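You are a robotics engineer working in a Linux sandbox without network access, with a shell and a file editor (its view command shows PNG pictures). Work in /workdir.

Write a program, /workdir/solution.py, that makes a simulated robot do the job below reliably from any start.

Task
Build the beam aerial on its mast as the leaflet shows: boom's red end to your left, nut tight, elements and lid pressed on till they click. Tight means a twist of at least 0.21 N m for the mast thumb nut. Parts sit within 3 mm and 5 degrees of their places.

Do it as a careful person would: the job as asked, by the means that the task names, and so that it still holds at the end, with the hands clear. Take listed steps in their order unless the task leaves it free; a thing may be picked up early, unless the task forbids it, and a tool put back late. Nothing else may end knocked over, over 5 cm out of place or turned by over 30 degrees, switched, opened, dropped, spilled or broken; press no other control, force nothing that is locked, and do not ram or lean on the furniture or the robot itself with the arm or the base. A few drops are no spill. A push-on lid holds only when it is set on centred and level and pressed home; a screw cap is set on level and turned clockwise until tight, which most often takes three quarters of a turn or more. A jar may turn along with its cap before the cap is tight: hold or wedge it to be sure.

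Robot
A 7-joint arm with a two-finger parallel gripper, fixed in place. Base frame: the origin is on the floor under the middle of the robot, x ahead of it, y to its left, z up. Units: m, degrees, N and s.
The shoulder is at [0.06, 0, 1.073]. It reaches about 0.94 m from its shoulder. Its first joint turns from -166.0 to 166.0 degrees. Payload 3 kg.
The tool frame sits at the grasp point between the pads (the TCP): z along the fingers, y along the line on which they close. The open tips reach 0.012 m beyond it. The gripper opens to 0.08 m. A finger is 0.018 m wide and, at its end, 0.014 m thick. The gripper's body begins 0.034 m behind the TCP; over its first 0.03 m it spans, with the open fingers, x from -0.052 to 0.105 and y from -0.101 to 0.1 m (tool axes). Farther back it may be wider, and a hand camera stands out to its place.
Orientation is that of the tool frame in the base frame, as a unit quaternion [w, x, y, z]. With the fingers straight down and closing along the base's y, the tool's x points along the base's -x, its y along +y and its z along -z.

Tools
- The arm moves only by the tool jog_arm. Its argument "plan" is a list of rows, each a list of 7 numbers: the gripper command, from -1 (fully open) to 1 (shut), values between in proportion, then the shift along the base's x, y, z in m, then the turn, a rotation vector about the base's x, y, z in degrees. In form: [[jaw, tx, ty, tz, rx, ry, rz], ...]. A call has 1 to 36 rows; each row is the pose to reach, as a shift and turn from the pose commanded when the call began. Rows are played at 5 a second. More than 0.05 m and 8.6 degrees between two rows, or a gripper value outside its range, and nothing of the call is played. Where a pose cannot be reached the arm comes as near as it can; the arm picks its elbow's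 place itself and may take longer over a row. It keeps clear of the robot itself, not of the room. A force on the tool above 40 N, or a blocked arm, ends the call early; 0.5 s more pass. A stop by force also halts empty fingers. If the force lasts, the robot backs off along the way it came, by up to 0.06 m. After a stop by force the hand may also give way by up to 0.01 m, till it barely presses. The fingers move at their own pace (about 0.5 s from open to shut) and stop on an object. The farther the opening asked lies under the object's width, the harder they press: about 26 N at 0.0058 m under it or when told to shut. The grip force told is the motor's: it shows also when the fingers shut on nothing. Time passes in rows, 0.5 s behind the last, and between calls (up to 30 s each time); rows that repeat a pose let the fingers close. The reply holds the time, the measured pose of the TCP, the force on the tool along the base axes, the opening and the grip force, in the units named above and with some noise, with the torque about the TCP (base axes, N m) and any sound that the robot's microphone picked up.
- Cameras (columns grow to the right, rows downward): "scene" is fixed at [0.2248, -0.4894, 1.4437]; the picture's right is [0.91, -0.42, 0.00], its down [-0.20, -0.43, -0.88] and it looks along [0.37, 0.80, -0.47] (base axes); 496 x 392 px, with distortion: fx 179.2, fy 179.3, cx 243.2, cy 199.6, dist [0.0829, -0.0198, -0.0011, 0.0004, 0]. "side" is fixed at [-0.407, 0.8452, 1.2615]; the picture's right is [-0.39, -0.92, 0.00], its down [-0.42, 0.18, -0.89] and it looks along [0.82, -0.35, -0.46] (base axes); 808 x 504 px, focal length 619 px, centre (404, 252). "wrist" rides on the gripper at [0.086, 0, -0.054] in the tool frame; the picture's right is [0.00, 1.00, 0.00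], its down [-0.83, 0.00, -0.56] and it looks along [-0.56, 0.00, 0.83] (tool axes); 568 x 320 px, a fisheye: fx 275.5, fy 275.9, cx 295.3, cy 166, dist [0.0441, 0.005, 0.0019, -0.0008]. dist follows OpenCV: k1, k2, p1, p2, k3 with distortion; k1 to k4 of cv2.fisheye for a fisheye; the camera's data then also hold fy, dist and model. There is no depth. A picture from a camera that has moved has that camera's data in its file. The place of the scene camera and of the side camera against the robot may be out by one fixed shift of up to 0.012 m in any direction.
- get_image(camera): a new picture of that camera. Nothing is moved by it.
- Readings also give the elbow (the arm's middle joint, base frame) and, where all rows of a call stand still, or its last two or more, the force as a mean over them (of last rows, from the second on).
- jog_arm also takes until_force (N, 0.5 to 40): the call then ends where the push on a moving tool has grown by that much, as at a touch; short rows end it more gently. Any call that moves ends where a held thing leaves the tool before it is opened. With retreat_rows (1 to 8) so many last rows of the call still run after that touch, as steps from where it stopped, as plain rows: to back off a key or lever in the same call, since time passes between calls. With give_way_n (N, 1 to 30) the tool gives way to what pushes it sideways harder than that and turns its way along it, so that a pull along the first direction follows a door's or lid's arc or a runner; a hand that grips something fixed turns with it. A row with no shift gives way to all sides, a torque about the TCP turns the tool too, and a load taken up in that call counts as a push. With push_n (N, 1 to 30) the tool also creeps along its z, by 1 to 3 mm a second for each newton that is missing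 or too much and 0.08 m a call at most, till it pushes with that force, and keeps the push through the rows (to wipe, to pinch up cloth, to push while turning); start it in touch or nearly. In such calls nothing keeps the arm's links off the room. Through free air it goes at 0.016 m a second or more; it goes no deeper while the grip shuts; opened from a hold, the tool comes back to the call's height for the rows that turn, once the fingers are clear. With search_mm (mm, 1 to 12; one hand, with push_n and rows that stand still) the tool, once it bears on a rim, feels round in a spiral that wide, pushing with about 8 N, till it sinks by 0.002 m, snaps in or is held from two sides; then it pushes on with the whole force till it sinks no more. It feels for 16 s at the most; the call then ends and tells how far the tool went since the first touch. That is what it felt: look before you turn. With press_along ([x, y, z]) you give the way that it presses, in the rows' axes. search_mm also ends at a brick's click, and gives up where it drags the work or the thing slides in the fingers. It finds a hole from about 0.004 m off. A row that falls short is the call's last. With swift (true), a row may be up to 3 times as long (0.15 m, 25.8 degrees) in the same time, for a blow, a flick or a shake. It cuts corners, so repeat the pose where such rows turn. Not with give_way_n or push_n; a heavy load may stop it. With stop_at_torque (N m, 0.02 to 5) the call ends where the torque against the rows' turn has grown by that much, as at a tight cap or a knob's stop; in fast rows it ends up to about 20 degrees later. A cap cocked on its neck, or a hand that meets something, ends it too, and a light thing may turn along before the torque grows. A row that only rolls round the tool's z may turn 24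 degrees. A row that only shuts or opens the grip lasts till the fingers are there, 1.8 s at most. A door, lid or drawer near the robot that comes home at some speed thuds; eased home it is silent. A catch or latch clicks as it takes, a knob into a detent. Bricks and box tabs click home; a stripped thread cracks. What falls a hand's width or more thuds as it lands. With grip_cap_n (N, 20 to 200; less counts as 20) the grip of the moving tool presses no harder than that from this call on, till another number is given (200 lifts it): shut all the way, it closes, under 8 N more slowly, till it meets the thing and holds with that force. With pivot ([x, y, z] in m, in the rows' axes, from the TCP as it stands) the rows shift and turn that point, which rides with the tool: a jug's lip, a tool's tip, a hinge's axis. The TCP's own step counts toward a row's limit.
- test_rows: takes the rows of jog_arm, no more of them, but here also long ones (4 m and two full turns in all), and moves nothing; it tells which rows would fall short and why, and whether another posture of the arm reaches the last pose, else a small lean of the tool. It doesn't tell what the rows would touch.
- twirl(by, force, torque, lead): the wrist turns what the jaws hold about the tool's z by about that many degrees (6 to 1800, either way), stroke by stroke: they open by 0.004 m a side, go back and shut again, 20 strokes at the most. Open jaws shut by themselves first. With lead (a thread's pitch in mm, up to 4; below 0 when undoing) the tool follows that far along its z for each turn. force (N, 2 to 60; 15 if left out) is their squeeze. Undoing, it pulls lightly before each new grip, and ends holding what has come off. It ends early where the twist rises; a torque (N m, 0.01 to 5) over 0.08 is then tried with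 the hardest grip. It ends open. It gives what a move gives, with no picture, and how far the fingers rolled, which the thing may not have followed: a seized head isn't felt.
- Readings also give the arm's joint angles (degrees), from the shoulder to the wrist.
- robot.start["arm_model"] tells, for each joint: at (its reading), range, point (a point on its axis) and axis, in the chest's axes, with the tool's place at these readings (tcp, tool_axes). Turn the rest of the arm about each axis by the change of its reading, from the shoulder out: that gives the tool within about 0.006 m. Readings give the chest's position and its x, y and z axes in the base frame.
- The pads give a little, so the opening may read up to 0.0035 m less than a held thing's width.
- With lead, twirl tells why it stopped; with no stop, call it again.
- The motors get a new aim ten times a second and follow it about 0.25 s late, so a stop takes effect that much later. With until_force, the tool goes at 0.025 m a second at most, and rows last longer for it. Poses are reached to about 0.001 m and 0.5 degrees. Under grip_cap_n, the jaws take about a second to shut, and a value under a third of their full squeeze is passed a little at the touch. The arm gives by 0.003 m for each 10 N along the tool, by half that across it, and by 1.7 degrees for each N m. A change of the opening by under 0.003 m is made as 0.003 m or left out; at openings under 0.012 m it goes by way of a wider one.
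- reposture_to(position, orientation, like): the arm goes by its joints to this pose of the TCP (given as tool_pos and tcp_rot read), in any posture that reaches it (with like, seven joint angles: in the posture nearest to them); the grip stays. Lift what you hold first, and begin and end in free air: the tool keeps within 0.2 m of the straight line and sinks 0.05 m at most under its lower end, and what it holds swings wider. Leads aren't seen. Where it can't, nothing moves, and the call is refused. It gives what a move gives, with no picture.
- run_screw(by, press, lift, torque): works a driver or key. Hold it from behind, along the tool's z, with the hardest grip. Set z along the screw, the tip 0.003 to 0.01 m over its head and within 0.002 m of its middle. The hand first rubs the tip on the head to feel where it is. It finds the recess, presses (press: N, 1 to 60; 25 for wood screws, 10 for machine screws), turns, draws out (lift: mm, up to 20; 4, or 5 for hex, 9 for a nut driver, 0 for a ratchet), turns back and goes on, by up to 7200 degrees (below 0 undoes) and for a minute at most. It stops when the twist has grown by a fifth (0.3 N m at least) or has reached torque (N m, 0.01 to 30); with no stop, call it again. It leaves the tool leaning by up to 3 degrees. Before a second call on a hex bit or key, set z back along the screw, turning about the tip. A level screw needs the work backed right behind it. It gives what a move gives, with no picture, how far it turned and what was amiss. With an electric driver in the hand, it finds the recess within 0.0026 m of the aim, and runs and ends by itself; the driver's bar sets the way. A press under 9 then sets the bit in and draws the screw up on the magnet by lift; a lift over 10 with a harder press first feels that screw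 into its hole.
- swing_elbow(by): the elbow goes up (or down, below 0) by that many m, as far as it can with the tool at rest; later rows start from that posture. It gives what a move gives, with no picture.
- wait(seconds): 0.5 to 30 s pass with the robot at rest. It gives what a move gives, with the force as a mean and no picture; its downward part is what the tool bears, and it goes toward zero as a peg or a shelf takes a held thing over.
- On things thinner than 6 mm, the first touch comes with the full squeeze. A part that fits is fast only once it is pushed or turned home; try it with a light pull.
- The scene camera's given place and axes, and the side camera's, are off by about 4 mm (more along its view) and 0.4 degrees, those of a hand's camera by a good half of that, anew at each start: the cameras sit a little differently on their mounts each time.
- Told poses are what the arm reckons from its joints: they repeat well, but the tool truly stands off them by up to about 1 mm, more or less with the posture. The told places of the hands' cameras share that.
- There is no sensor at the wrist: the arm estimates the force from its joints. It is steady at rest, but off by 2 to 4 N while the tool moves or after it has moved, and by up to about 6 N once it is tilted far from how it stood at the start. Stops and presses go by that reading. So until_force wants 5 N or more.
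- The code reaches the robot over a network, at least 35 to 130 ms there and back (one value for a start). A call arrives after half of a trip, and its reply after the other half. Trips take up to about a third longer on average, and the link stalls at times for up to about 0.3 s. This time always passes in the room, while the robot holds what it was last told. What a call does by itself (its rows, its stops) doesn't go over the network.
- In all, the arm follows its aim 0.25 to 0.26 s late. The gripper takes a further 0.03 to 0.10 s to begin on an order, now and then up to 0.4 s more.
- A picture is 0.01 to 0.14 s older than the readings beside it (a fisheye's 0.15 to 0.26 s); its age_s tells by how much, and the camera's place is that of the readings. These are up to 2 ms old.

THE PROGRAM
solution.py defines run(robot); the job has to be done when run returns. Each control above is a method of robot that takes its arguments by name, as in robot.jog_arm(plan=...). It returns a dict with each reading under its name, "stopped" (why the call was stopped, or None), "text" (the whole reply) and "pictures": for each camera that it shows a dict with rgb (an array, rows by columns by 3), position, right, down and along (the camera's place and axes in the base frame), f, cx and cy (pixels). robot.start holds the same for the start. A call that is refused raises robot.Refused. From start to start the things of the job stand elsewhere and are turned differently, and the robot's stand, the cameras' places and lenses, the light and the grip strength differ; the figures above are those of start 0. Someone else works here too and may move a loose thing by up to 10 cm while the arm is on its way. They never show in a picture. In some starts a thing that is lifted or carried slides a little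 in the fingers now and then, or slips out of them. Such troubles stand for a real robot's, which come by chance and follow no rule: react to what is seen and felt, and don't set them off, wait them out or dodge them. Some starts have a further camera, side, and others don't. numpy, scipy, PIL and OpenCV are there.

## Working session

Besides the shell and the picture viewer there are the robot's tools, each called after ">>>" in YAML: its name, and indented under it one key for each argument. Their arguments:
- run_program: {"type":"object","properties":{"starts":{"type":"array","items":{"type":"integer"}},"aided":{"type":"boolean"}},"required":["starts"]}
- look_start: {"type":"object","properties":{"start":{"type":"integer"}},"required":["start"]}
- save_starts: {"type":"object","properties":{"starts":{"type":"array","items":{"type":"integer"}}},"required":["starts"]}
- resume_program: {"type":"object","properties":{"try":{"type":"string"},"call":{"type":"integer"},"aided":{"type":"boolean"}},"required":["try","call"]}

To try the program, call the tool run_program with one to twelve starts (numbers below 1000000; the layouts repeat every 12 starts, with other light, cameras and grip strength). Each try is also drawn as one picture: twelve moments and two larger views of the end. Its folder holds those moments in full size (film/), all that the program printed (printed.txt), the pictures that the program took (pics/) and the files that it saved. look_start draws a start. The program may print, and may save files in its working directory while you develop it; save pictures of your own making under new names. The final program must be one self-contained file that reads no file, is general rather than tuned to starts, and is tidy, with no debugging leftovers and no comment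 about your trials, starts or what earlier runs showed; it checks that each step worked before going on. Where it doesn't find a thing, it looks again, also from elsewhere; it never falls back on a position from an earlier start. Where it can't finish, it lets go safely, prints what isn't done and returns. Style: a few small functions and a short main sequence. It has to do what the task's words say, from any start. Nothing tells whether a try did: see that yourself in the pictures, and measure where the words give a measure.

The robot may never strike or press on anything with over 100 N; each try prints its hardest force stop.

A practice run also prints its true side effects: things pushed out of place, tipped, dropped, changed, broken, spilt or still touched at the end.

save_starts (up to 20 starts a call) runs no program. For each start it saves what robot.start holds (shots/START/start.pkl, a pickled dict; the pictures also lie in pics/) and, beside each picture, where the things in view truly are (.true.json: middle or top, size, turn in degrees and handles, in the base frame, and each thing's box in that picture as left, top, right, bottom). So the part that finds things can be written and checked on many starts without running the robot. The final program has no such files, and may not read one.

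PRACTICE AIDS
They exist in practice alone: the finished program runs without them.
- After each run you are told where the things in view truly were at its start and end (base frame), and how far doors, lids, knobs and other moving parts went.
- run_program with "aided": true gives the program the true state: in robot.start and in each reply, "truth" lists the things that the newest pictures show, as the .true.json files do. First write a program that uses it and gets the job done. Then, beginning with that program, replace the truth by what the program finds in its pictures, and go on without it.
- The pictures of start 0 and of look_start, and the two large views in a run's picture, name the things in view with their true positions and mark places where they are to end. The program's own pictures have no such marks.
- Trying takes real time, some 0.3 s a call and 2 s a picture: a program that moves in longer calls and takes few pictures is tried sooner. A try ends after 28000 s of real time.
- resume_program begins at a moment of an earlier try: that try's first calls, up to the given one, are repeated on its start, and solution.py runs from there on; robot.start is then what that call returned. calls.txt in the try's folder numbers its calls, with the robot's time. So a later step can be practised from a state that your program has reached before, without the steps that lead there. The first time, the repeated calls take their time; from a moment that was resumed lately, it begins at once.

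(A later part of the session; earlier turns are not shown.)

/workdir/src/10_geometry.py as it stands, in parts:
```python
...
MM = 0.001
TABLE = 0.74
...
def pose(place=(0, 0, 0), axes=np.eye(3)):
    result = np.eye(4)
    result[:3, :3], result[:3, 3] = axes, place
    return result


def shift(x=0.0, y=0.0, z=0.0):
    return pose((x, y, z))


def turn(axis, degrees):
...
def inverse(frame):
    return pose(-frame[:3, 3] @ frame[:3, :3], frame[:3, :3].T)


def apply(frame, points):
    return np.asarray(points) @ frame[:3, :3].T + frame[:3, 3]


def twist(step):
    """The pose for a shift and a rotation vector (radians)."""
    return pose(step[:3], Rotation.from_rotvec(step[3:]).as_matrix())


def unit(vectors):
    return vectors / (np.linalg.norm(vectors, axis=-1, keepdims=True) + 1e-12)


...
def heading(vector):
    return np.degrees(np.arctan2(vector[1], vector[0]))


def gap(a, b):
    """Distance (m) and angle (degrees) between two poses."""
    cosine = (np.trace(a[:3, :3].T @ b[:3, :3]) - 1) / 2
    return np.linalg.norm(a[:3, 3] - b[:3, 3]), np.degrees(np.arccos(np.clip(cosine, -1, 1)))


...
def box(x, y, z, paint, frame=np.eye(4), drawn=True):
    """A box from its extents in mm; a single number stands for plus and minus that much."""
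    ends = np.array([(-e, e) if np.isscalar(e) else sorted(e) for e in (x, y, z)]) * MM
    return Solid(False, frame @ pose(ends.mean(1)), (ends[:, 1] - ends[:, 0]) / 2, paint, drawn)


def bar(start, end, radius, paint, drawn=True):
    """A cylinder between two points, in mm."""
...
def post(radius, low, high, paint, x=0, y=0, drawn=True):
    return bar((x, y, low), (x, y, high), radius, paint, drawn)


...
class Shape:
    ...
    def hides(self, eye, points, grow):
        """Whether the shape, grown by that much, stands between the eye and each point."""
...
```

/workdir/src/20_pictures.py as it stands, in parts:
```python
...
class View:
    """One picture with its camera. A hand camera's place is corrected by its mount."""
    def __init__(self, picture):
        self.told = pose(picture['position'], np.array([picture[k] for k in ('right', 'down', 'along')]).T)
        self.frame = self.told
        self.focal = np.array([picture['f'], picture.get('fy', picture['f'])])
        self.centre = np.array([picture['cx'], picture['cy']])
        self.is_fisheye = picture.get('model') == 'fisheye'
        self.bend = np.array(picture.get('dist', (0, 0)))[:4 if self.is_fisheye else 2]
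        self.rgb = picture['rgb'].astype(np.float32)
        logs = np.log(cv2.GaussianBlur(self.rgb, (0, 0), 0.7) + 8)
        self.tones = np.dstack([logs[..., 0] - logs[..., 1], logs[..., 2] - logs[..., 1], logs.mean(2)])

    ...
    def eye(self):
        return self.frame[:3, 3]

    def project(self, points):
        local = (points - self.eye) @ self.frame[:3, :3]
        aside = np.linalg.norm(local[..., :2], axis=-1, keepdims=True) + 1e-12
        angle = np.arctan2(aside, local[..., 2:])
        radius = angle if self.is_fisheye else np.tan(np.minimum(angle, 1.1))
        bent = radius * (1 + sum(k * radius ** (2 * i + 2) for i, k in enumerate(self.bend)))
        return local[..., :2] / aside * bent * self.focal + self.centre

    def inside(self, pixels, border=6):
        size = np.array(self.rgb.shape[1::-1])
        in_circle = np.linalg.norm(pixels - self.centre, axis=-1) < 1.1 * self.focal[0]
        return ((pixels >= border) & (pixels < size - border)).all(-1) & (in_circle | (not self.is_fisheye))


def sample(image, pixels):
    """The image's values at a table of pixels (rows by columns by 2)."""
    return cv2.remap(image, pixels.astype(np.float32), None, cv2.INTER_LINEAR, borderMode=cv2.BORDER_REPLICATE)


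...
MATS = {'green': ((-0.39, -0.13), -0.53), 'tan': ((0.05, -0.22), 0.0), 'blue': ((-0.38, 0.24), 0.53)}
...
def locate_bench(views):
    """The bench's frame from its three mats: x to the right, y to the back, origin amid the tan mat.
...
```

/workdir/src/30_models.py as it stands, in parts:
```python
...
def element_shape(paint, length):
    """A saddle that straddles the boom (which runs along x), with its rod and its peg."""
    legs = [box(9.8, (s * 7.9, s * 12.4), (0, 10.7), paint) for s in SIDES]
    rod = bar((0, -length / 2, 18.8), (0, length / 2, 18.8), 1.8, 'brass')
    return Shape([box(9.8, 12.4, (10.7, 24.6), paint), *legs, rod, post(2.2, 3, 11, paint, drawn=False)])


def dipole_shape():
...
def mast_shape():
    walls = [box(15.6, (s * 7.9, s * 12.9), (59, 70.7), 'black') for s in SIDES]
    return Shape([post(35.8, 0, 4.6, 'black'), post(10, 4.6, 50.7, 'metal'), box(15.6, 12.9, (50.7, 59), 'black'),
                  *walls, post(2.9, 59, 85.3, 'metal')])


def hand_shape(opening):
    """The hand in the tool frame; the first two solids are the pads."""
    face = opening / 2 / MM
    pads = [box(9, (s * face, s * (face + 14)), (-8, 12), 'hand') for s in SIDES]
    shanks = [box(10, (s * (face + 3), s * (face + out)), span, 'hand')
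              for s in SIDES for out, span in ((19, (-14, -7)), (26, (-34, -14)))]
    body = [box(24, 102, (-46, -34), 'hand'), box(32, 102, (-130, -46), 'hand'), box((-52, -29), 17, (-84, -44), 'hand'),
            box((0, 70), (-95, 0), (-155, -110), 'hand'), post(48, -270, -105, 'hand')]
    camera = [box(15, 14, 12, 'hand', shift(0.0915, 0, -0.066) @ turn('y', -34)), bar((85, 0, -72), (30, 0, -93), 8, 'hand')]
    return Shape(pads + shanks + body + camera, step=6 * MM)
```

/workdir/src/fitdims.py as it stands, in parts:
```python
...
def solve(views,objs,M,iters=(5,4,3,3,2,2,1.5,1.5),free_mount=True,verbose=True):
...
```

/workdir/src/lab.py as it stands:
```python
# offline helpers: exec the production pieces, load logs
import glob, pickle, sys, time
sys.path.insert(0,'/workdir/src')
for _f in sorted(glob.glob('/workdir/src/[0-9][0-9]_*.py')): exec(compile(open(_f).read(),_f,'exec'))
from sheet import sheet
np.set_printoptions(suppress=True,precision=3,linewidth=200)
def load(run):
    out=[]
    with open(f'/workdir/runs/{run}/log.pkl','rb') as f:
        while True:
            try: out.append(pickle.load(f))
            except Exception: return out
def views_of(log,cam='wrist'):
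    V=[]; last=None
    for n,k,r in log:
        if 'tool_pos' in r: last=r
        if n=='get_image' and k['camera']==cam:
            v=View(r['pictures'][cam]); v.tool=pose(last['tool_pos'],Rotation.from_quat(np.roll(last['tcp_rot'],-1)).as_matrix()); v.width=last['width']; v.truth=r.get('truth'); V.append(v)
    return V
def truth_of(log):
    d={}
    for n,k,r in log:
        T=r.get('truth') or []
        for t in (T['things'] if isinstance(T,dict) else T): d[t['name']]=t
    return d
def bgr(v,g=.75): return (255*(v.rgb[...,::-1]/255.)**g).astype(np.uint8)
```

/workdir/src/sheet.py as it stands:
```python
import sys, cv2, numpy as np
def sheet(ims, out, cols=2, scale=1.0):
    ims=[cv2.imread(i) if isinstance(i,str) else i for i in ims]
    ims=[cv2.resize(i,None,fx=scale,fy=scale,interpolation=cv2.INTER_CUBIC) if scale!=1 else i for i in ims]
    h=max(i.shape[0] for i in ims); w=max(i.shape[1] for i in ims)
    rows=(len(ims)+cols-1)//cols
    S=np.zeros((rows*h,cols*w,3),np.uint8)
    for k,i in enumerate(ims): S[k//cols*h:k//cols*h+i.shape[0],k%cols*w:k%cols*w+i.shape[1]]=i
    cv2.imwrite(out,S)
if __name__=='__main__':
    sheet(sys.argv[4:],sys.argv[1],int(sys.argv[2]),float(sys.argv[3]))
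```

View /workdir/v/a.png

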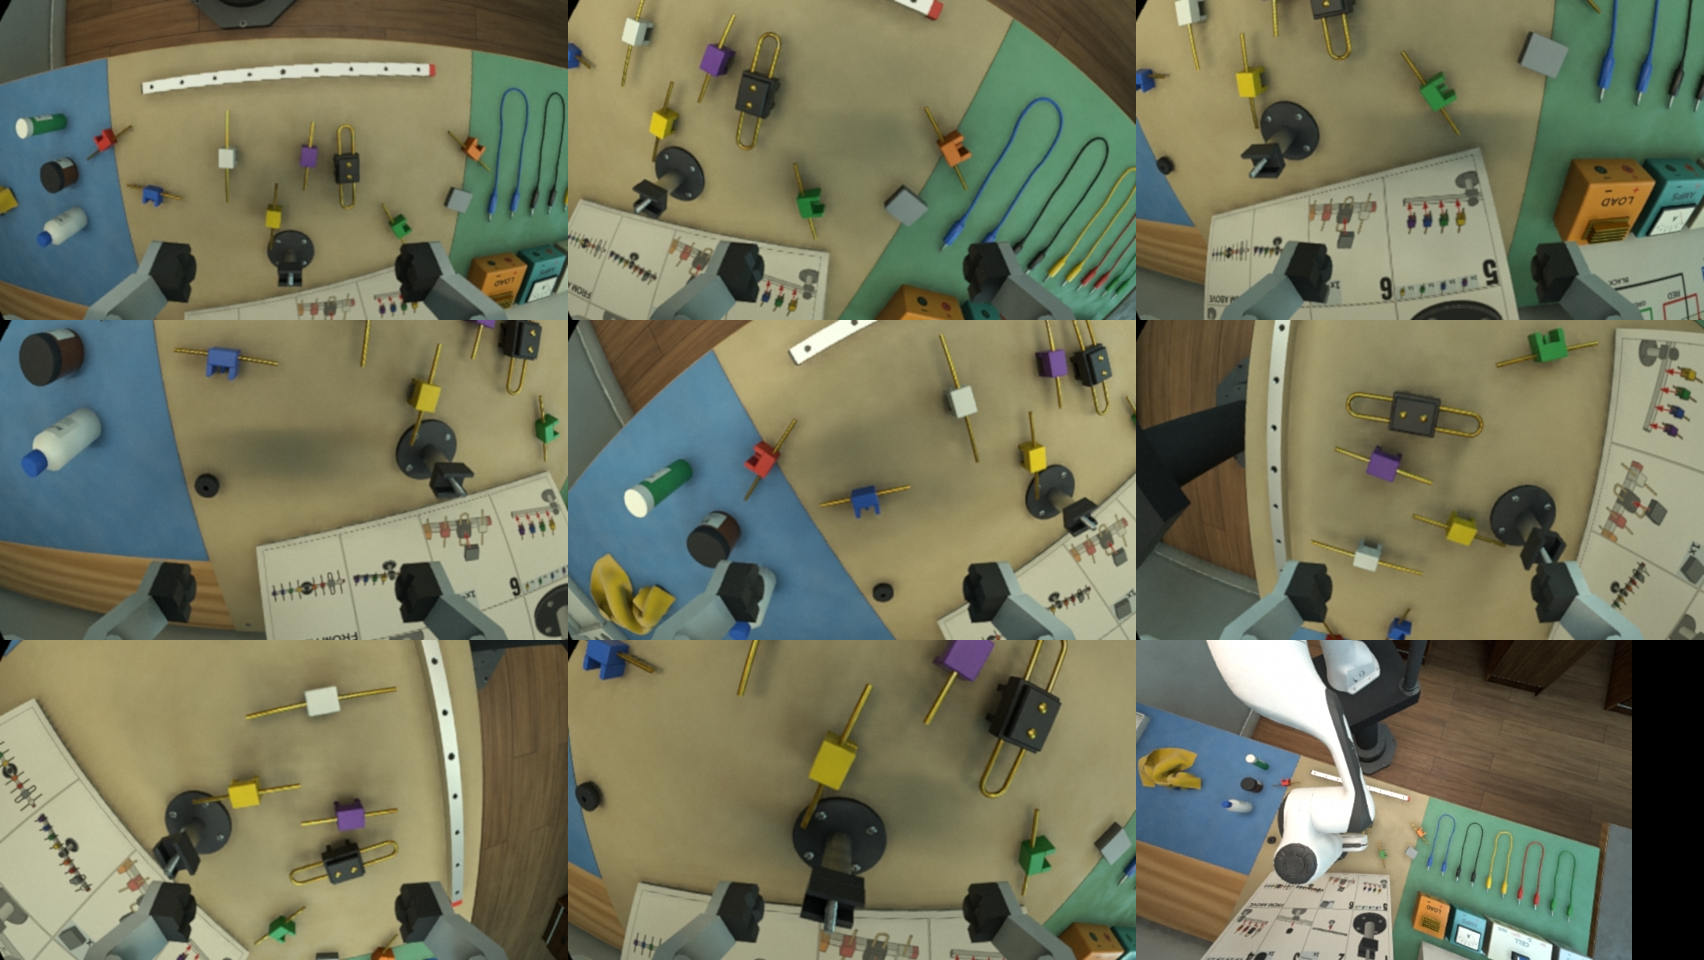

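```bash
cd /workdir; cat >> src/30_models.py <<'E'


HOLES = {'white': -174, 'black': -128, 'red': -86, 'orange': -42, 'yellow': 42, 'green': 84, 'blue': 130, 'purple': 177}
ROD_LENGTHS = {'white': 124, 'red': 106, 'orange': 103, 'yellow': 100, 'green': 97, 'blue': 94, 'purple': 91}


def boom_shape():
    """x runs from the red end through the hole for the mast's stud."""
    holes = [post(2.8 if x == 0 else 2.0, -0.01, 15.01, 'black', x=x) for x in (0, *HOLES.values())]
    return Shape([box((-194, 196), 7.5, (0, 15), 'metal'), box((-202.5, -194), 7.8, (0, 15), 'red'), *holes])


def nut_shape():
    return Shape([post(13.6, 3.6, 14, 'black'), post(7, 0, 3.6, 'black'), post(3, -0.01, 14.01, 'black')])


def lid_shape():
    return Shape([box(15.9, 18.9, (0, 11.8), 'grey'), box(13.7, 16.7, (-0.01, 1), 'grey')])


def leaflet_shape():
    return Shape([box(210, (0, 2), (0, 297), 'paper', turn('x', -28))], step=6 * MM)


class Thing:
    """A model with its pose (None while it is not found) and the ways it can lie on the table."""

    def __init__(self, name, shape, rolls=(), symmetry=180):
        self.name, self.shape, self.symmetry = name, shape, symmetry
        turns = [np.eye(4)] + [turn(*roll) for roll in rolls]
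        self.rests = [shift(z=-apply(t, shape.skin)[:, 2].min()) @ t for t in turns]
        self.pose = None


def make_things():
    tumbles = ('y', 90), ('y', 180)
    things = [Thing('mast', mast_shape()), Thing('leaflet', leaflet_shape(), symmetry=360),
              Thing('boom', boom_shape(), [('x', 90)], symmetry=360), Thing('black', dipole_shape(), tumbles),
              *(Thing(paint, element_shape(paint, length), tumbles) for paint, length in ROD_LENGTHS.items()),
              Thing('nut', nut_shape(), tumbles, symmetry=0), Thing('lid', lid_shape(), [*tumbles, ('x', 90)])]
    return {thing.name: thing for thing in things}
E
cat > src/40_fit.py <<'E'


# ---------------------------------------------------------------- fitting models to edges

FLAT = np.array([20 * MM, 20 * MM, 1e-6, 1e-6, 1e-6, 0.3])


def seen_outline(view, shape, frame, blockers):
    """The shape's outline in its own frame, as far as the view shows it."""
    outline = shape.outline(apply(inverse(frame), view.eye))
    points = apply(frame, outline[0])
    shown = view.inside(view.project(points))
    for other, where in (*blockers, *view.blockers):
        if shown.any() and not (other is shape):
            back = inverse(where)
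            shown[shown] = ~other.hides(apply(back, view.eye), apply(back, points[shown]), 0)
    return [column[shown] for column in outline]


def match_edges(view, frame, outline, reach):
    """For each outline point: its place, how its pixel follows it, the way to the picture's edge, and a weight."""
    at, along, out, _, crease = outline
    points = apply(frame, at)
    pixels = view.project(points)
    slopes = np.stack([view.project(points + 1e-5 * axis) - pixels for axis in np.eye(3)], 2) / 1e-5
    tangent = unit(np.einsum('nij,nj->ni', slopes, along @ frame[:3, :3].T))
    normal = tangent[:, ::-1] * (1, -1)
    steps = np.arange(-reach - 1.5, reach + 1.6, 0.5)
    line = pixels[:, None] + steps[:, None] * normal[:, None]
    profile = sum(sample(view.rgb, line + k * tangent[:, None]) for k in (-1, 0, 1)) / 3
    contrast = np.linalg.norm(profile[:, 4:] - profile[:, :-4], axis=2) / (profile[:, 2:-2].mean(2) + 40)
    before, peak, after, steps = contrast[:, :-2], contrast[:, 1:-1], contrast[:, 2:], steps[3:-3]
    merit = np.minimum(peak, 0.3 + 0.1 * peak) * (peak >= after) * (peak > before) * np.exp(-1.4 * (steps / reach) ** 2)
    best = np.arange(len(at)), merit.argmax(1)
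    fine = np.clip((before - after)[best] / ((before - 2 * peak + after)[best] - 1e-9), -2, 2) / 4
    weight = np.clip((peak[best] - 0.05) / 0.25, 0, 1) * (merit[best] > 0) * np.where(crease, 0.4, 1)
    return points, np.einsum('ni,nij->nj', normal, slopes), steps[best[1]] + fine, weight


def normal_equations(view, frame, outline, reach):
    """For a step of the thing (about its origin, base axes) and one of the camera (its own axes)."""
    points, slopes, offsets, weights = match_edges(view, frame, outline, reach)
    axes = view.frame[:3, :3]
    rows = np.hstack([slopes, np.cross(points - frame[:3, 3], slopes),
                      -slopes @ axes, -np.cross(points - view.eye, slopes) @ axes, offsets[:, None]])
    return rows.T @ (rows * (weights / (1 + (offsets / (0.35 * reach)) ** 2))[:, None])


def nudged(frame, step):
    return pose(frame[:3, 3] + step[:3], twist(step)[:3, :3] @ frame[:3, :3])


def fit(shape, frame, views, blockers=(), freedom=FLAT, reaches=(6, 5, 4, 3, 2, 1.5, 1.5)):
    """The pose that lays the shape's outline on the pictures' edges; freedom holds it near the given one."""
    total = np.zeros(6)
    for i, reach in enumerate(reaches):
        now = nudged(frame, total)
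        if i % 4 == 0:
            outlines = [(view, seen_outline(view, shape, now, blockers)) for view in views]
        sums = sum((normal_equations(view, now, o, reach) for view, o in outlines if len(o[0])), np.zeros((13, 13)))
        stiffness = 4 / np.square(freedom)
        total += np.linalg.solve(sums[:6, :6] + np.diag(stiffness), sums[:6, 12] - stiffness * total)
    return nudged(frame, total)


def calibrate(things, views):
    """The hand camera's true place against the told one, from the same things seen from many places."""
    mount = inverse(views[0].told) @ views[0].frame
    blockers = [(thing.shape, thing.pose) for thing in things]
    outlines = [[seen_outline(view, thing.shape, thing.pose, blockers) for view in views] for thing in things]
    for reach in (5, 4, 3, 3, 2, 2, 1.5, 1.5):
        size = 6 * len(things) + 7
        sums = np.diag(np.r_[np.tile(1 / FLAT ** 2, len(things)), [1e5] * 3, [1e4] * 3, 0])
        for i, thing in enumerate(things):
            own = np.ix_(*[np.r_[6 * i:6 * i + 6, size - 7:size]] * 2)
            for view, outline in zip(views, outlines[i]):
                sums[own] += normal_equations(view, thing.pose, outline, reach) if len(outline[0]) else 0
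        *steps, camera = np.linalg.solve(sums[:-1, :-1], sums[:-1, -1]).reshape(-1, 6)
        mount = mount @ twist(camera)
        for thing, step in zip(things, steps):
            thing.pose = nudged(thing.pose, step)
        for view in views:
            view.frame = view.told @ mount
    return mount
E
python3 - <<'E'
s=open('/workdir/src/20_pictures.py').read()
s=s.replace("        self.frame = self.told\n","        self.frame, self.blockers = self.told, []\n")
open('/workdir/src/20_pictures.py','w').write(s)
E
cat >> src/lab.py <<'E'
NAMES={'aerial boom':'boom','mast thumb nut':'nut','dipole lid':'lid','beam aerial leaflet':'leaflet'}
def truth_poses(T,things):
    P={}
    for k,t in T.items():
        n=NAMES.get(k,k.split()[0] if 'element' in k else None)
        if not n: continue
        th=things[n]; r=th.rests[1] if t['tilt']==90 and len(th.rests)>1 else th.rests[0]
        F=turn('z',t['yaw'])@r; c=np.array(t['centre']); m=apply(F,th.shape.middle)
        P[n]=shift(c[0]-m[0],c[1]-m[1],TABLE)@F
    return P
def draw(v,items,centre=None,w=284,h=160,sc=2):
    c=np.array([284,160]) if centre is None else v.project(np.array(centre))
    x0=int(np.clip(c[0]-w,0,v.rgb.shape[1]-2*w)); y0=int(np.clip(c[1]-h,0,v.rgb.shape[0]-2*h))
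    im=cv2.resize(bgr(v)[y0:y0+2*h,x0:x0+2*w],None,fx=sc,fy=sc,interpolation=cv2.INTER_CUBIC)
    for sh,T in items:
        at=seen_outline(v,sh,T,items)[0]
        for q in (v.project(apply(T,at))-(x0,y0)+.5)*sc-.5: cv2.circle(im,(int(round(q[0])),int(round(q[1]))),1 if sc>2 else 0,(255,0,255),-1)
    return im
E
cat > /tmp/a.py <<'E'
exec(open('/workdir/src/lab.py').read())
out={}
for i in range(12):
    L=load(f'009_start{i}'); V=views_of(L); things=make_things(); P=truth_poses(truth_of(L),things)
    H=hand_shape(.08)
    for v in V: v.blockers=[(H,v.tool)]
    t0=time.time()
    use=[]
    for n,p in P.items():
        things[n].pose=p
        if n!='leaflet': use.append(things[n])
    M=calibrate(use,V); M=calibrate(use,V)
    print(i,round(time.time()-t0,1),M[:3,3]*1e3,Rotation.from_matrix(M[:3,:3]).as_rotvec(degrees=True),np.array([gap(t.pose,P[t.name])[0]*1e3 for t in use]).round(1))
    out[i]=M,{n:t.pose for n,t in things.items()}
    if i==2: sheet([draw(v,[(t.shape,t.pose) for t in things.values() if t.pose is not None],sc=1.5) for v in (V[0],V[2],V[3],V[5],V[6],V[7])],'v/a.png',2)
pickle.dump(out,open('v/ref.pkl','wb'))
E
python3 /tmp/a.py
```

```text
0 1.0 [ 1.484 -1.245 -4.822] [ 0.382  0.057 -0.267] [0.3 0.7 1.  2.1 0.5 1.1 0.5 0.9 1.5 0.6 0.4]
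1 1.2 [ 0.184  0.439 -0.695] [-0.126  0.157 -0.025] [2.1 1.5 1.3 1.6 4.1 1.  1.4 1.1 0.9 2.  1.8]
2 1.3 [0.204 0.563 3.15 ] [ 0.188  0.038 -0.038] [0.4 0.5 0.7 0.2 4.2 1.3 0.1 0.9 0.6 0.1 0.3]
3 1.4 [ 2.182 -1.188  4.571] [-0.037  0.07  -0.053] [0.8 0.7 0.7 0.9 1.8 0.  1.1 0.9 1.2 0.2 0.6]
4 1.4 [ 1.727 -0.924  1.823] [-0.229  0.207  0.087] [1.  0.9 1.2 1.3 1.  1.8 1.6 1.6 1.1 1.  1.8]
5 1.0 [-0.659 -1.103 -1.058] [-0.083 -0.005 -0.128] [0.8 1.3 0.3 1.2 2.2 0.5 0.7 0.9 0.6 0.4 0.8]
6 0.9 [-0.2    0.109 -4.762] [-0.126  0.029 -0.128] [1.2 1.  1.2 1.5 1.9 1.4 1.4 1.4 1.  0.9 1.4]
7 1.0 [-0.408 -0.281 -2.925] [-0.008  0.109  0.091] [1.9 1.1 0.7 1.  0.1 1.1 1.6 1.1 0.8 0.9 1.1]
8 1.3 [ 0.226 -1.165  0.679] [-0.155 -0.084 -0.166] [0.4 0.8 0.8 0.5 0.2 0.2 0.5 0.5 0.1 0.4 0.1]
9 0.8 [-3.82  -0.403 -3.201] [-0.094  0.235 -0.031] [1.  0.9 0.2 0.6 1.8 0.4 0.6 1.1 0.8 0.6 1.4]
10 1.3 [ 0.001 -2.504  0.489] [-0.253  0.114 -0.164] [1.7 2.2 1.1 1.5 0.6 1.  0.9 1.3 0.6 0.6 1.7]
11 1.3 [1.397 0.793 0.001] [-0.035  0.152 -0.063] [1.2 1.6 1.6 1.1 1.6 1.5 0.7 1.3 1.3 0.3 1. ]
```

View /workdir/v/a.png

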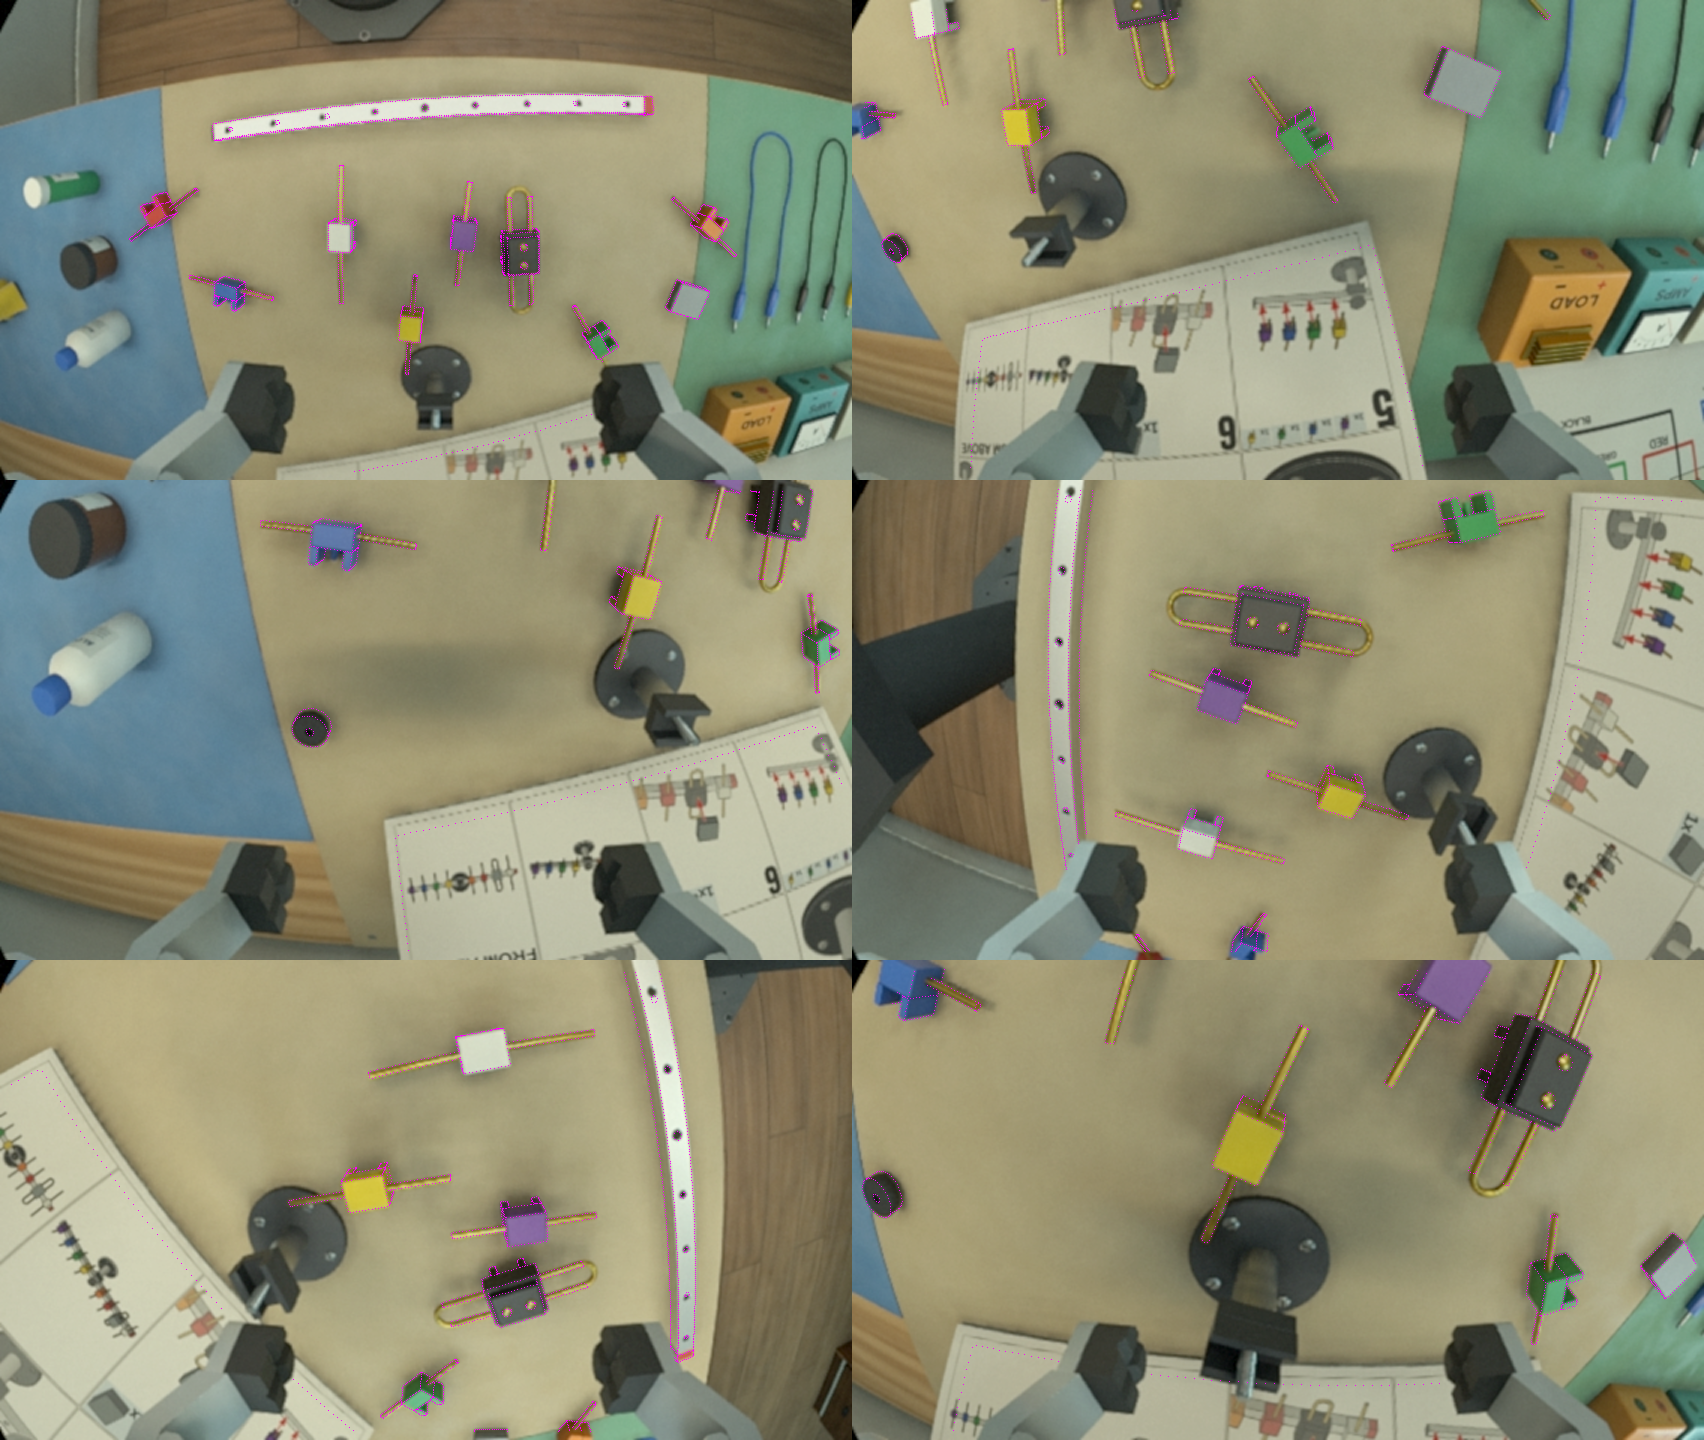

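```bash
cd /workdir; cat > /tmp/a.py <<'E'
exec(open('/workdir/src/lab.py').read())
ref=pickle.load(open('v/ref.pkl','rb')); H=hand_shape(.08)
def support(sh,T,V):
    a=b=0
    for v in V:
        o=seen_outline(v,sh,T,())
        if len(o[0]):
            _,_,off,w=match_edges(v,T,o,3); a+=(w*np.exp(-off**2/1.5)).sum(); b+=np.where(o[4],.4,1).sum()
    return a/max(b,1)
cols={}
for i in range(12):
    L=load(f'009_start{i}'); V=views_of(L); things=make_things(); M,P=ref[i]
    for v in V: v.blockers=[(H,v.tool)]; v.frame=v.told@M
    bench,_=locate_bench([View(p) for p in L[0][2]['pictures'].values()])
    sh=things['mast'].shape
    c=[fit(sh,bench@shift(x,y),V) for x in(-.012,0,.012) for y in(-.02,-.008,.004)]
    P['mast']=max(c,key=lambda T:support(sh,T,V))
    lf=things['leaflet'].shape
    c=[fit(lf,P['leaflet']@shift(0,y),V,freedom=np.array([.02,.02,1e-6,.1,.1,.1]),reaches=(9,7,5,4,4,3,3,2)) for y in (-.03,-.022,-.014)]
    T=max(c,key=lambda T:support(lf,T,V)); d=inverse(P['leaflet'])@T
    print(i,'mast',P['mast'][:2,3],round(heading(P['mast'][:3,0]),1),round(support(sh,P['mast'],V),2),'leaflet',d[:3,3]*1e3,Rotation.from_matrix(d[:3,:3]).as_rotvec(degrees=True),round(support(lf,T,V),2),(inverse(P['mast'])@T)[:2,3])
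    P['leaflet']=T
    items=[(things[n].shape,p) for n,p in P.items()]
    for n,p in P.items():
        sh=things[n].shape
        for s in sh.solids:
            if min(s.half)<.0012 and n!='leaflet' or (s.is_round and s.paint!='brass' and s.half[0]<.004): continue
            pts=s.frame[:3,3]+(np.random.rand(12,3)*2-1)*s.half*((0,0,.9) if s.paint=='brass' else .6)@s.frame[:3,:3].T
            W=apply(p,pts)
            for v in V:
                px=v.project(W); ok=v.inside(px)
                for o,f in items+v.blockers:
                    if o is not sh: ok&=~o.hides(apply(inverse(f),v.eye),apply(inverse(f),W),.001)
                others=[q for q in sh.solids if q.paint!=s.paint and min(q.half)>.0012]
                if others and ok.any(): ok&=~Shape(others,.05).hides(apply(inverse(p),v.eye),pts,0)
                key=s.paint+('' if s.paint not in('black','metal','red') else '/'+n)
                if ok.any(): cols.setdefault(key,[]).append(np.c_[sample(v.tones,px[ok][None])[0],np.full(ok.sum(),i)])
    for k,(c,x) in MATS.items():
        W=apply(P['mast'],np.c_[np.random.uniform(-.1,.1,80)+x*.68,np.random.uniform(-.28,-.02,80),np.zeros(80)])
        for v in V:
            px=v.project(W); ok=v.inside(px)&~H.hides(apply(inverse(v.tool),v.eye),apply(inverse(v.tool),W),.001)
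            if ok.any(): cols.setdefault('mat'+k,[]).append(np.c_[sample(v.tones,px[ok][None])[0],np.full(ok.sum(),i)])
pickle.dump(ref,open('v/ref2.pkl','wb'))
cols={k:np.vstack(c) for k,c in cols.items()}; pickle.dump(cols,open('v/cols.pkl','wb'))
tan=np.array([np.median(cols['mattan'][cols['mattan'][:,3]==i,:3],0) for i in range(12)]); print(tan.T)
for k,c in cols.items():
    d=c[:,:3]-tan[c[:,3].astype(int)]+tan.mean(0)
    print(k.ljust(12),*[np.percentile(d[:,j],[5,25,50,75,95]).round(2) for j in range(3)])
E
python3 /tmp/a.py
```

```text
0 mast [0.399 0.68 ] -46.0 0.0 leaflet [ -0. -30.   0.] [0. 0. 0.] 0.0 [0.03  0.147]
1 mast [0.391 0.648] -44.8 0.72 leaflet [ -2.906 -21.67    0.   ] [-0.45  -0.967 -1.576] 0.89 [0.036 0.115]
2 mast [0.393 0.647] -44.5 0.66 leaflet [ -0.264 -21.855   0.   ] [-1.254 -1.167 -1.304] 0.84 [-0.006  0.083]
3 mast [0.534 0.576] -44.9 0.75 leaflet [  0.786 -21.301   0.   ] [-1.053 -1.114 -1.379] 0.88 [0.042 0.151]
4 mast [0.428 0.613] -45.0 0.72 leaflet [  0.204 -20.183   0.   ] [ 3.479 -0.532 -0.348] 0.85 [-0.062  0.175]
5 mast [0.362 0.637] -44.0 0.0 leaflet [  0. -30.   0.] [0. 0. 0.] 0.0 [-0.078  0.118]
6 mast [0.591 0.36 ] -48.0 0.0 leaflet [  0. -30.   0.] [0. 0. 0.] 0.0 [0.051 0.135]
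7 mast [0.408 0.62 ] 0.0 0.0 leaflet [  0. -30.   0.] [0. 0. 0.] 0.0 [0.139 0.102]
8 mast [0.735 0.23 ] -89.8 0.74 leaflet [ -0.304 -22.06    0.   ] [ 1.406 -0.785 -0.577] 0.79 [0.038 0.099]
9 mast [0.44  0.646] -44.0 0.0 leaflet [ -0. -30.   0.] [0. 0. 0.] 0.0 [0.022 0.08 ]
10 mast [0.392 0.648] -44.4 0.65 leaflet [ -0.874 -21.042   0.   ] [1.819 0.412 0.516] 0.83 [0.12  0.136]
11 mast [0.498 0.54 ] -44.8 0.65 leaflet [ -0.456 -23.515   0.   ] [-1.124 -1.094 -1.177] 0.75 [0.004 0.078]
[[   nan    nan  0.055  0.03  -0.004    nan    nan    nan  0.002    nan  0.025    nan]
 [   nan    nan -0.326 -0.205 -0.132    nan    nan    nan -0.232    nan -0.187    nan]
 [   nan    nan  4.784  4.876  4.698    nan    nan    nan  4.574    nan  4.996    nan]]
black/mast   [nan nan nan nan nan] [nan nan nan nan nan] [nan nan nan nan nan]
metal/mast   [nan nan nan nan nan] [nan nan nan nan nan] [nan nan nan nan nan]
paper        [nan nan nan nan nan] [nan nan nan nan nan] [nan nan nan nan nan]
metal/boom   [nan nan nan nan nan] [nan nan nan nan nan] [nan nan nan nan nan]
red/boom     [nan nan nan nan nan] [nan nan nan nan nan] [nan nan nan nan nan]
black/black  [nan nan nan nan nan] [nan nan nan nan nan] [nan nan nan nan nan]
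brass        [nan nan nan nan nan] [nan nan nan nan nan] [nan nan nan nan nan]
white        [nan nan nan nan nan] [nan nan nan nan nan] [nan nan nan nan nan]
red/red      [nan nan nan nan nan] [nan nan nan nan nan] [nan nan nan nan nan]
orange       [nan nan nan nan nan] [nan nan nan nan nan] [nan nan nan nan nan]
yellow       [nan nan nan nan nan] [nan nan nan nan nan] [nan nan nan nan nan]
green        [nan nan nan nan nan] [nan nan nan nan nan] [nan nan nan nan nan]
blue         [nan nan nan nan nan] [nan nan nan nan nan] [nan nan nan nan nan]
purple       [nan nan nan nan nan] [nan nan nan nan nan] [nan nan nan nan nan]
black/nut    [nan nan nan nan nan] [nan nan nan nan nan] [nan nan nan nan nan]
grey         [nan nan nan nan nan] [nan nan nan nan nan] [nan nan nan nan nan]
matgreen     [nan nan nan nan nan] [nan nan nan nan nan] [nan nan nan nan nan]
mattan       [nan nan nan nan nan] [nan nan nan nan nan] [nan nan nan nan nan]
matblue      [nan nan nan nan nan] [nan nan nan nan nan] [nan nan nan nan nan]
numpy/_core/fromnumeric.py:3860: RuntimeWarning: Mean of empty slice.
  return _methods._mean(a, axis=axis, dtype=dtype,
numpy/_core/_methods.py:136: RuntimeWarning: invalid value encountered in divide
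  ret = um.true_divide(
```

```bash
cd /workdir; python3 - <<'E'
s=open('/workdir/src/30_models.py').read()
a=s.index('def hand_shape'); b=s.index('HOLES =')
s=s[:a]+'''def finger_solids(opening):
    """In the tool frame; the first two are the pads."""
    face = opening / 2 / MM
    pads = [box(9, (s * face, s * (face + 14)), (-8, 12), 'hand') for s in SIDES]
    return pads + [box(10, (s * (face + 3), s * (face + out)), span, 'hand')
                   for s in SIDES for out, span in ((19, (-14, -7)), (26, (-34, -14)))]


PALM = [box(24, 102, (-46, -34), 'hand'), box(32, 102, (-130, -46), 'hand'), box((-52, -29), 17, (-84, -44), 'hand'),
        box((0, 70), (-95, 0), (-155, -110), 'hand'), post(48, -270, -105, 'hand'),
        box(15, 14, 12, 'hand', shift(0.0915, 0, -0.066) @ turn('y', -34)), bar((85, 0, -72), (30, 0, -93), 8, 'hand')]


'''+s[b:]
open('/workdir/src/30_models.py','w').write(s)
E
cp /tmp/a.py /tmp/b.py; sed -i 's/H=hand_shape(.08)/H=Shape(finger_solids(.08))/' /tmp/b.py
cat > /tmp/c.py <<'E'
exec(open('/workdir/src/lab.py').read())
out={}
for i in range(12):
    L=load(f'009_start{i}'); V=views_of(L); things=make_things(); P=truth_poses(truth_of(L),things)
    H=Shape(finger_solids(.08))
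    for v in V: v.blockers=[(H,v.tool)]
    use=[]
    for n,p in P.items():
        things[n].pose=p
        if n!='leaflet': use.append(things[n])
    for k in range(3): M=calibrate(use,V)
    print(i,M[:3,3]*1e3,Rotation.from_matrix(M[:3,:3]).as_rotvec(degrees=True),np.array([gap(t.pose,P[t.name])[0]*1e3 for t in use]).round(1))
    out[i]=M,{n:t.pose for n,t in things.items()}
pickle.dump(out,open('v/ref.pkl','wb'))
E
python3 /tmp/c.py; python3 /tmp/b.py
```

```text
0 [ 1.443 -3.574 -6.49 ] [ 0.09   0.087 -0.183] [1.3 0.4 1.2 1.4 0.8 1.7 1.1 0.8 1.1 1.2 1.4]
1 [ 0.474  0.411 -0.897] [-0.127  0.081 -0.037] [1.9 0.9 1.1 1.5 3.7 1.1 1.4 1.1 0.8 2.  1.8]
2 [0.216 0.608 3.145] [ 0.202  0.038 -0.035] [0.4 0.5 0.7 0.2 4.2 1.3 0.1 0.9 0.6 0.1 0.3]
3 [ 2.209 -1.178  4.615] [-0.035  0.069 -0.056] [0.8 0.7 0.7 0.9 1.9 0.  1.1 1.  1.3 0.3 0.6]
4 [ 1.701 -0.921  1.812] [-0.231  0.209  0.085] [1.  0.9 1.2 1.3 1.  1.8 1.6 1.6 1.1 1.  1.9]
5 [-0.655 -1.063 -1.075] [-0.073 -0.004 -0.132] [0.9 1.2 0.3 1.3 2.7 0.5 0.7 0.9 0.7 0.4 0.8]
6 [-0.099  0.385 -4.875] [-0.09   0.011 -0.143] [1.4 1.1 1.3 1.5 1.7 1.5 1.5 1.4 1.  1.  1.5]
7 [-0.423 -0.274 -2.93 ] [-0.006  0.113  0.088] [1.9 1.2 0.7 1.  0.1 1.1 1.6 1.1 0.8 0.8 1.2]
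8 [ 0.232 -1.154  0.703] [-0.153 -0.085 -0.164] [0.4 0.8 0.8 0.5 0.2 0.2 0.5 0.5 0.1 0.4 0.1]
9 [-2.858  0.081 -5.198] [-0.117 -0.167 -0.227] [0.4 0.2 0.5 0.4 6.1 1.2 0.9 0.6 0.4 0.7 0.9]
10 [ 0.032 -2.468  0.545] [-0.243  0.108 -0.162] [1.8 2.2 1.1 1.5 0.5 1.2 0.9 1.4 0.6 0.6 1.7]
11 [1.428 0.807 0.006] [-0.035  0.15  -0.063] [1.2 1.7 1.6 1.1 1.6 1.5 0.7 1.3 1.3 0.3 1. ]
0 mast [0.427 0.683] -46.2 0.73 leaflet [ -0.762 -22.416   0.   ] [ 1.55  -0.679 -0.517] 0.82 [0.01  0.133]
1 mast [0.391 0.648] -44.7 0.73 leaflet [ -2.243 -21.887   0.   ] [ 0.563 -0.861 -1.149] 0.81 [0.037 0.115]
2 mast [0.393 0.647] -44.5 0.66 leaflet [ -0.271 -21.899   0.   ] [-1.273 -1.144 -1.289] 0.85 [-0.006  0.083]
3 mast [0.534 0.576] -44.9 0.75 leaflet [  0.764 -21.339   0.   ] [-1.082 -1.101 -1.374] 0.88 [0.042 0.151]
4 mast [0.428 0.613] -45.0 0.72 leaflet [  0.2   -20.177   0.   ] [ 3.368 -0.555 -0.374] 0.84 [-0.062  0.175]
5 mast [0.392 0.647] -44.9 0.68 leaflet [  0.425 -23.377   0.   ] [-1.399 -0.966 -0.92 ] 0.86 [-0.094  0.095]
6 mast [0.604 0.365] -45.2 0.72 leaflet [ -1.129 -22.341   0.   ] [ 2.052 -0.304 -0.395] 0.83 [0.054 0.128]
7 mast [0.419 0.634] 0.4 0.66 leaflet [ -2.363 -22.597   0.   ] [ 3.469 -0.022 -0.585] 0.79 [0.127 0.095]
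8 mast [0.735 0.23 ] -89.8 0.74 leaflet [ -0.282 -22.049   0.   ] [ 1.275 -0.811 -0.603] 0.79 [0.038 0.099]
9 mast [0.463 0.647] -45.4 0.72 leaflet [  0.251 -22.346   0.   ] [ 1.049 -0.498 -0.064] 0.8 [0.005 0.071]
10 mast [0.392 0.648] -44.4 0.66 leaflet [ -0.85  -21.065   0.   ] [1.819 0.403 0.509] 0.83 [0.12  0.136]
11 mast [0.498 0.54 ] -44.8 0.65 leaflet [ -0.453 -23.517   0.   ] [-1.132 -1.093 -1.176] 0.75 [0.004 0.078]
[[ 0.041  0.078  0.054  0.03  -0.003  0.004  0.016  0.076  0.001  0.054  0.027  0.047]
 [-0.203 -0.242 -0.327 -0.206 -0.133 -0.163 -0.18  -0.213 -0.23  -0.155 -0.189 -0.234]
 [ 4.833  5.005  4.808  4.894  4.732  4.975  4.828  5.008  4.629  4.861  4.975  5.141]]
black/mast   [-0.17 -0.12 -0.1  -0.08 -0.04] [-0.05 -0.01  0.03  0.06  0.09] [3.08 3.71 3.86 3.99 4.23]
metal/mast   [-0.06 -0.03 -0.01  0.01  0.04] [-0.23 -0.16 -0.12 -0.07 -0.01] [4.01 4.15 4.27 4.43 4.63]
paper        [-0.05 -0.04 -0.03 -0.03 -0.01] [-0.07 -0.06 -0.06 -0.05 -0.04] [4.7  5.09 5.17 5.23 5.31]
metal/boom   [-0.09 -0.05 -0.03 -0.01  0.03] [-0.09 -0.03 -0.    0.01  0.03] [4.95 5.25 5.37 5.49 5.7 ]
red/boom     [0.36 0.53 0.69 0.78 0.83] [-0.06 -0.05 -0.03 -0.02 -0.  ] [4.6  4.69 4.77 4.89 5.08]
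black/black  [-0.16 -0.09 -0.05 -0.01  0.04] [-0.22 -0.09 -0.01  0.02  0.07] [3.2  3.55 4.09 4.3  4.48]
brass        [0.03 0.07 0.09 0.12 0.16] [-0.8  -0.67 -0.57 -0.49 -0.37] [4.3  4.56 4.72 4.85 5.02]
white        [-0.12 -0.08 -0.06 -0.05 -0.03] [-0.1  -0.06 -0.03 -0.02  0.  ] [4.52 4.82 5.06 5.31 5.42]
red/red      [0.65 0.81 0.95 1.04 1.23] [-0.25 -0.18 -0.1  -0.06  0.08] [3.7  4.03 4.25 4.54 4.71]
orange       [0.34 0.43 0.47 0.55 0.66] [-1.03 -0.82 -0.63 -0.54 -0.41] [3.52 3.95 4.34 4.77 4.95]
yellow       [0.03 0.06 0.08 0.09 0.14] [-1.54 -1.32 -1.15 -1.02 -0.88] [3.96 4.29 4.63 4.84 4.98]
green        [-0.97 -0.76 -0.68 -0.56 -0.37] [-0.72 -0.65 -0.58 -0.51 -0.42] [3.67 3.87 4.11 4.47 4.75]
blue         [-0.6  -0.52 -0.44 -0.32 -0.19] [0.35 0.51 0.58 0.63 0.67] [4.03 4.24 4.41 4.56 4.75]
purple       [0.2  0.26 0.3  0.34 0.4 ] [0.26 0.51 0.61 0.67 0.78] [3.82 4.16 4.56 4.7  4.84]
black/nut    [-0.11 -0.08 -0.07 -0.06 -0.03] [-0.06 -0.    0.01  0.03  0.04] [3.46 3.72 3.85 3.94 4.05]
grey         [-0.15 -0.13 -0.11 -0.1  -0.09] [0.02 0.03 0.04 0.05 0.07] [4.71 4.89 4.98 5.04 5.12]
matgreen     [-0.48 -0.43 -0.41 -0.39 -0.03] [-0.19 -0.17 -0.15 -0.13  0.25] [4.35 4.73 4.83 4.91 5.01]
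mattan       [-0.04  0.02  0.04  0.05  0.08] [-0.48 -0.22 -0.21 -0.19  0.  ] [4.29 4.77 4.89 4.98 5.14]
matblue      [-0.43 -0.39 -0.37 -0.2   0.06] [-0.21  0.07  0.26  0.28  0.3 ] [3.92 4.63 4.77 4.84 4.97]
```

```bash
cd /workdir; cat > /tmp/a.py <<'E'
exec(open('/workdir/src/lab.py').read())
ref=pickle.load(open('v/ref2.pkl','rb')); ims=[]
for i in (9,2,1):
    L=load(f'009_start{i}'); V=views_of(L); things=make_things(); M,P=ref[i]; T=truth_poses(truth_of(L),things)
    for v in V: v.frame=v.told@M
    print((inverse(T['red'])@P['red'])[:3,3]*1e3, gap(T['red'],P['red']))
    k=0
    for v in V:
        if v.inside(v.project(P['red'][:3,3])) and k<3:
            k+=1; ims+= [draw(v,[(things['red'].shape,X['red'])],P['red'][:3,3],50,45,3) for X in (P,T)]
sheet(ims,'v/a.png',6)
E
python3 /tmp/a.py
```

```text
[-0.    -5.899  1.554] (np.float64(0.006100615988200024), np.float64(28.908909391637422))
[ 0.    -4.156  0.881] (np.float64(0.004248025145821575), np.float64(18.548678112211984))
[-0.    -3.331  1.547] (np.float64(0.003672563323969661), np.float64(16.042258854429043))
```

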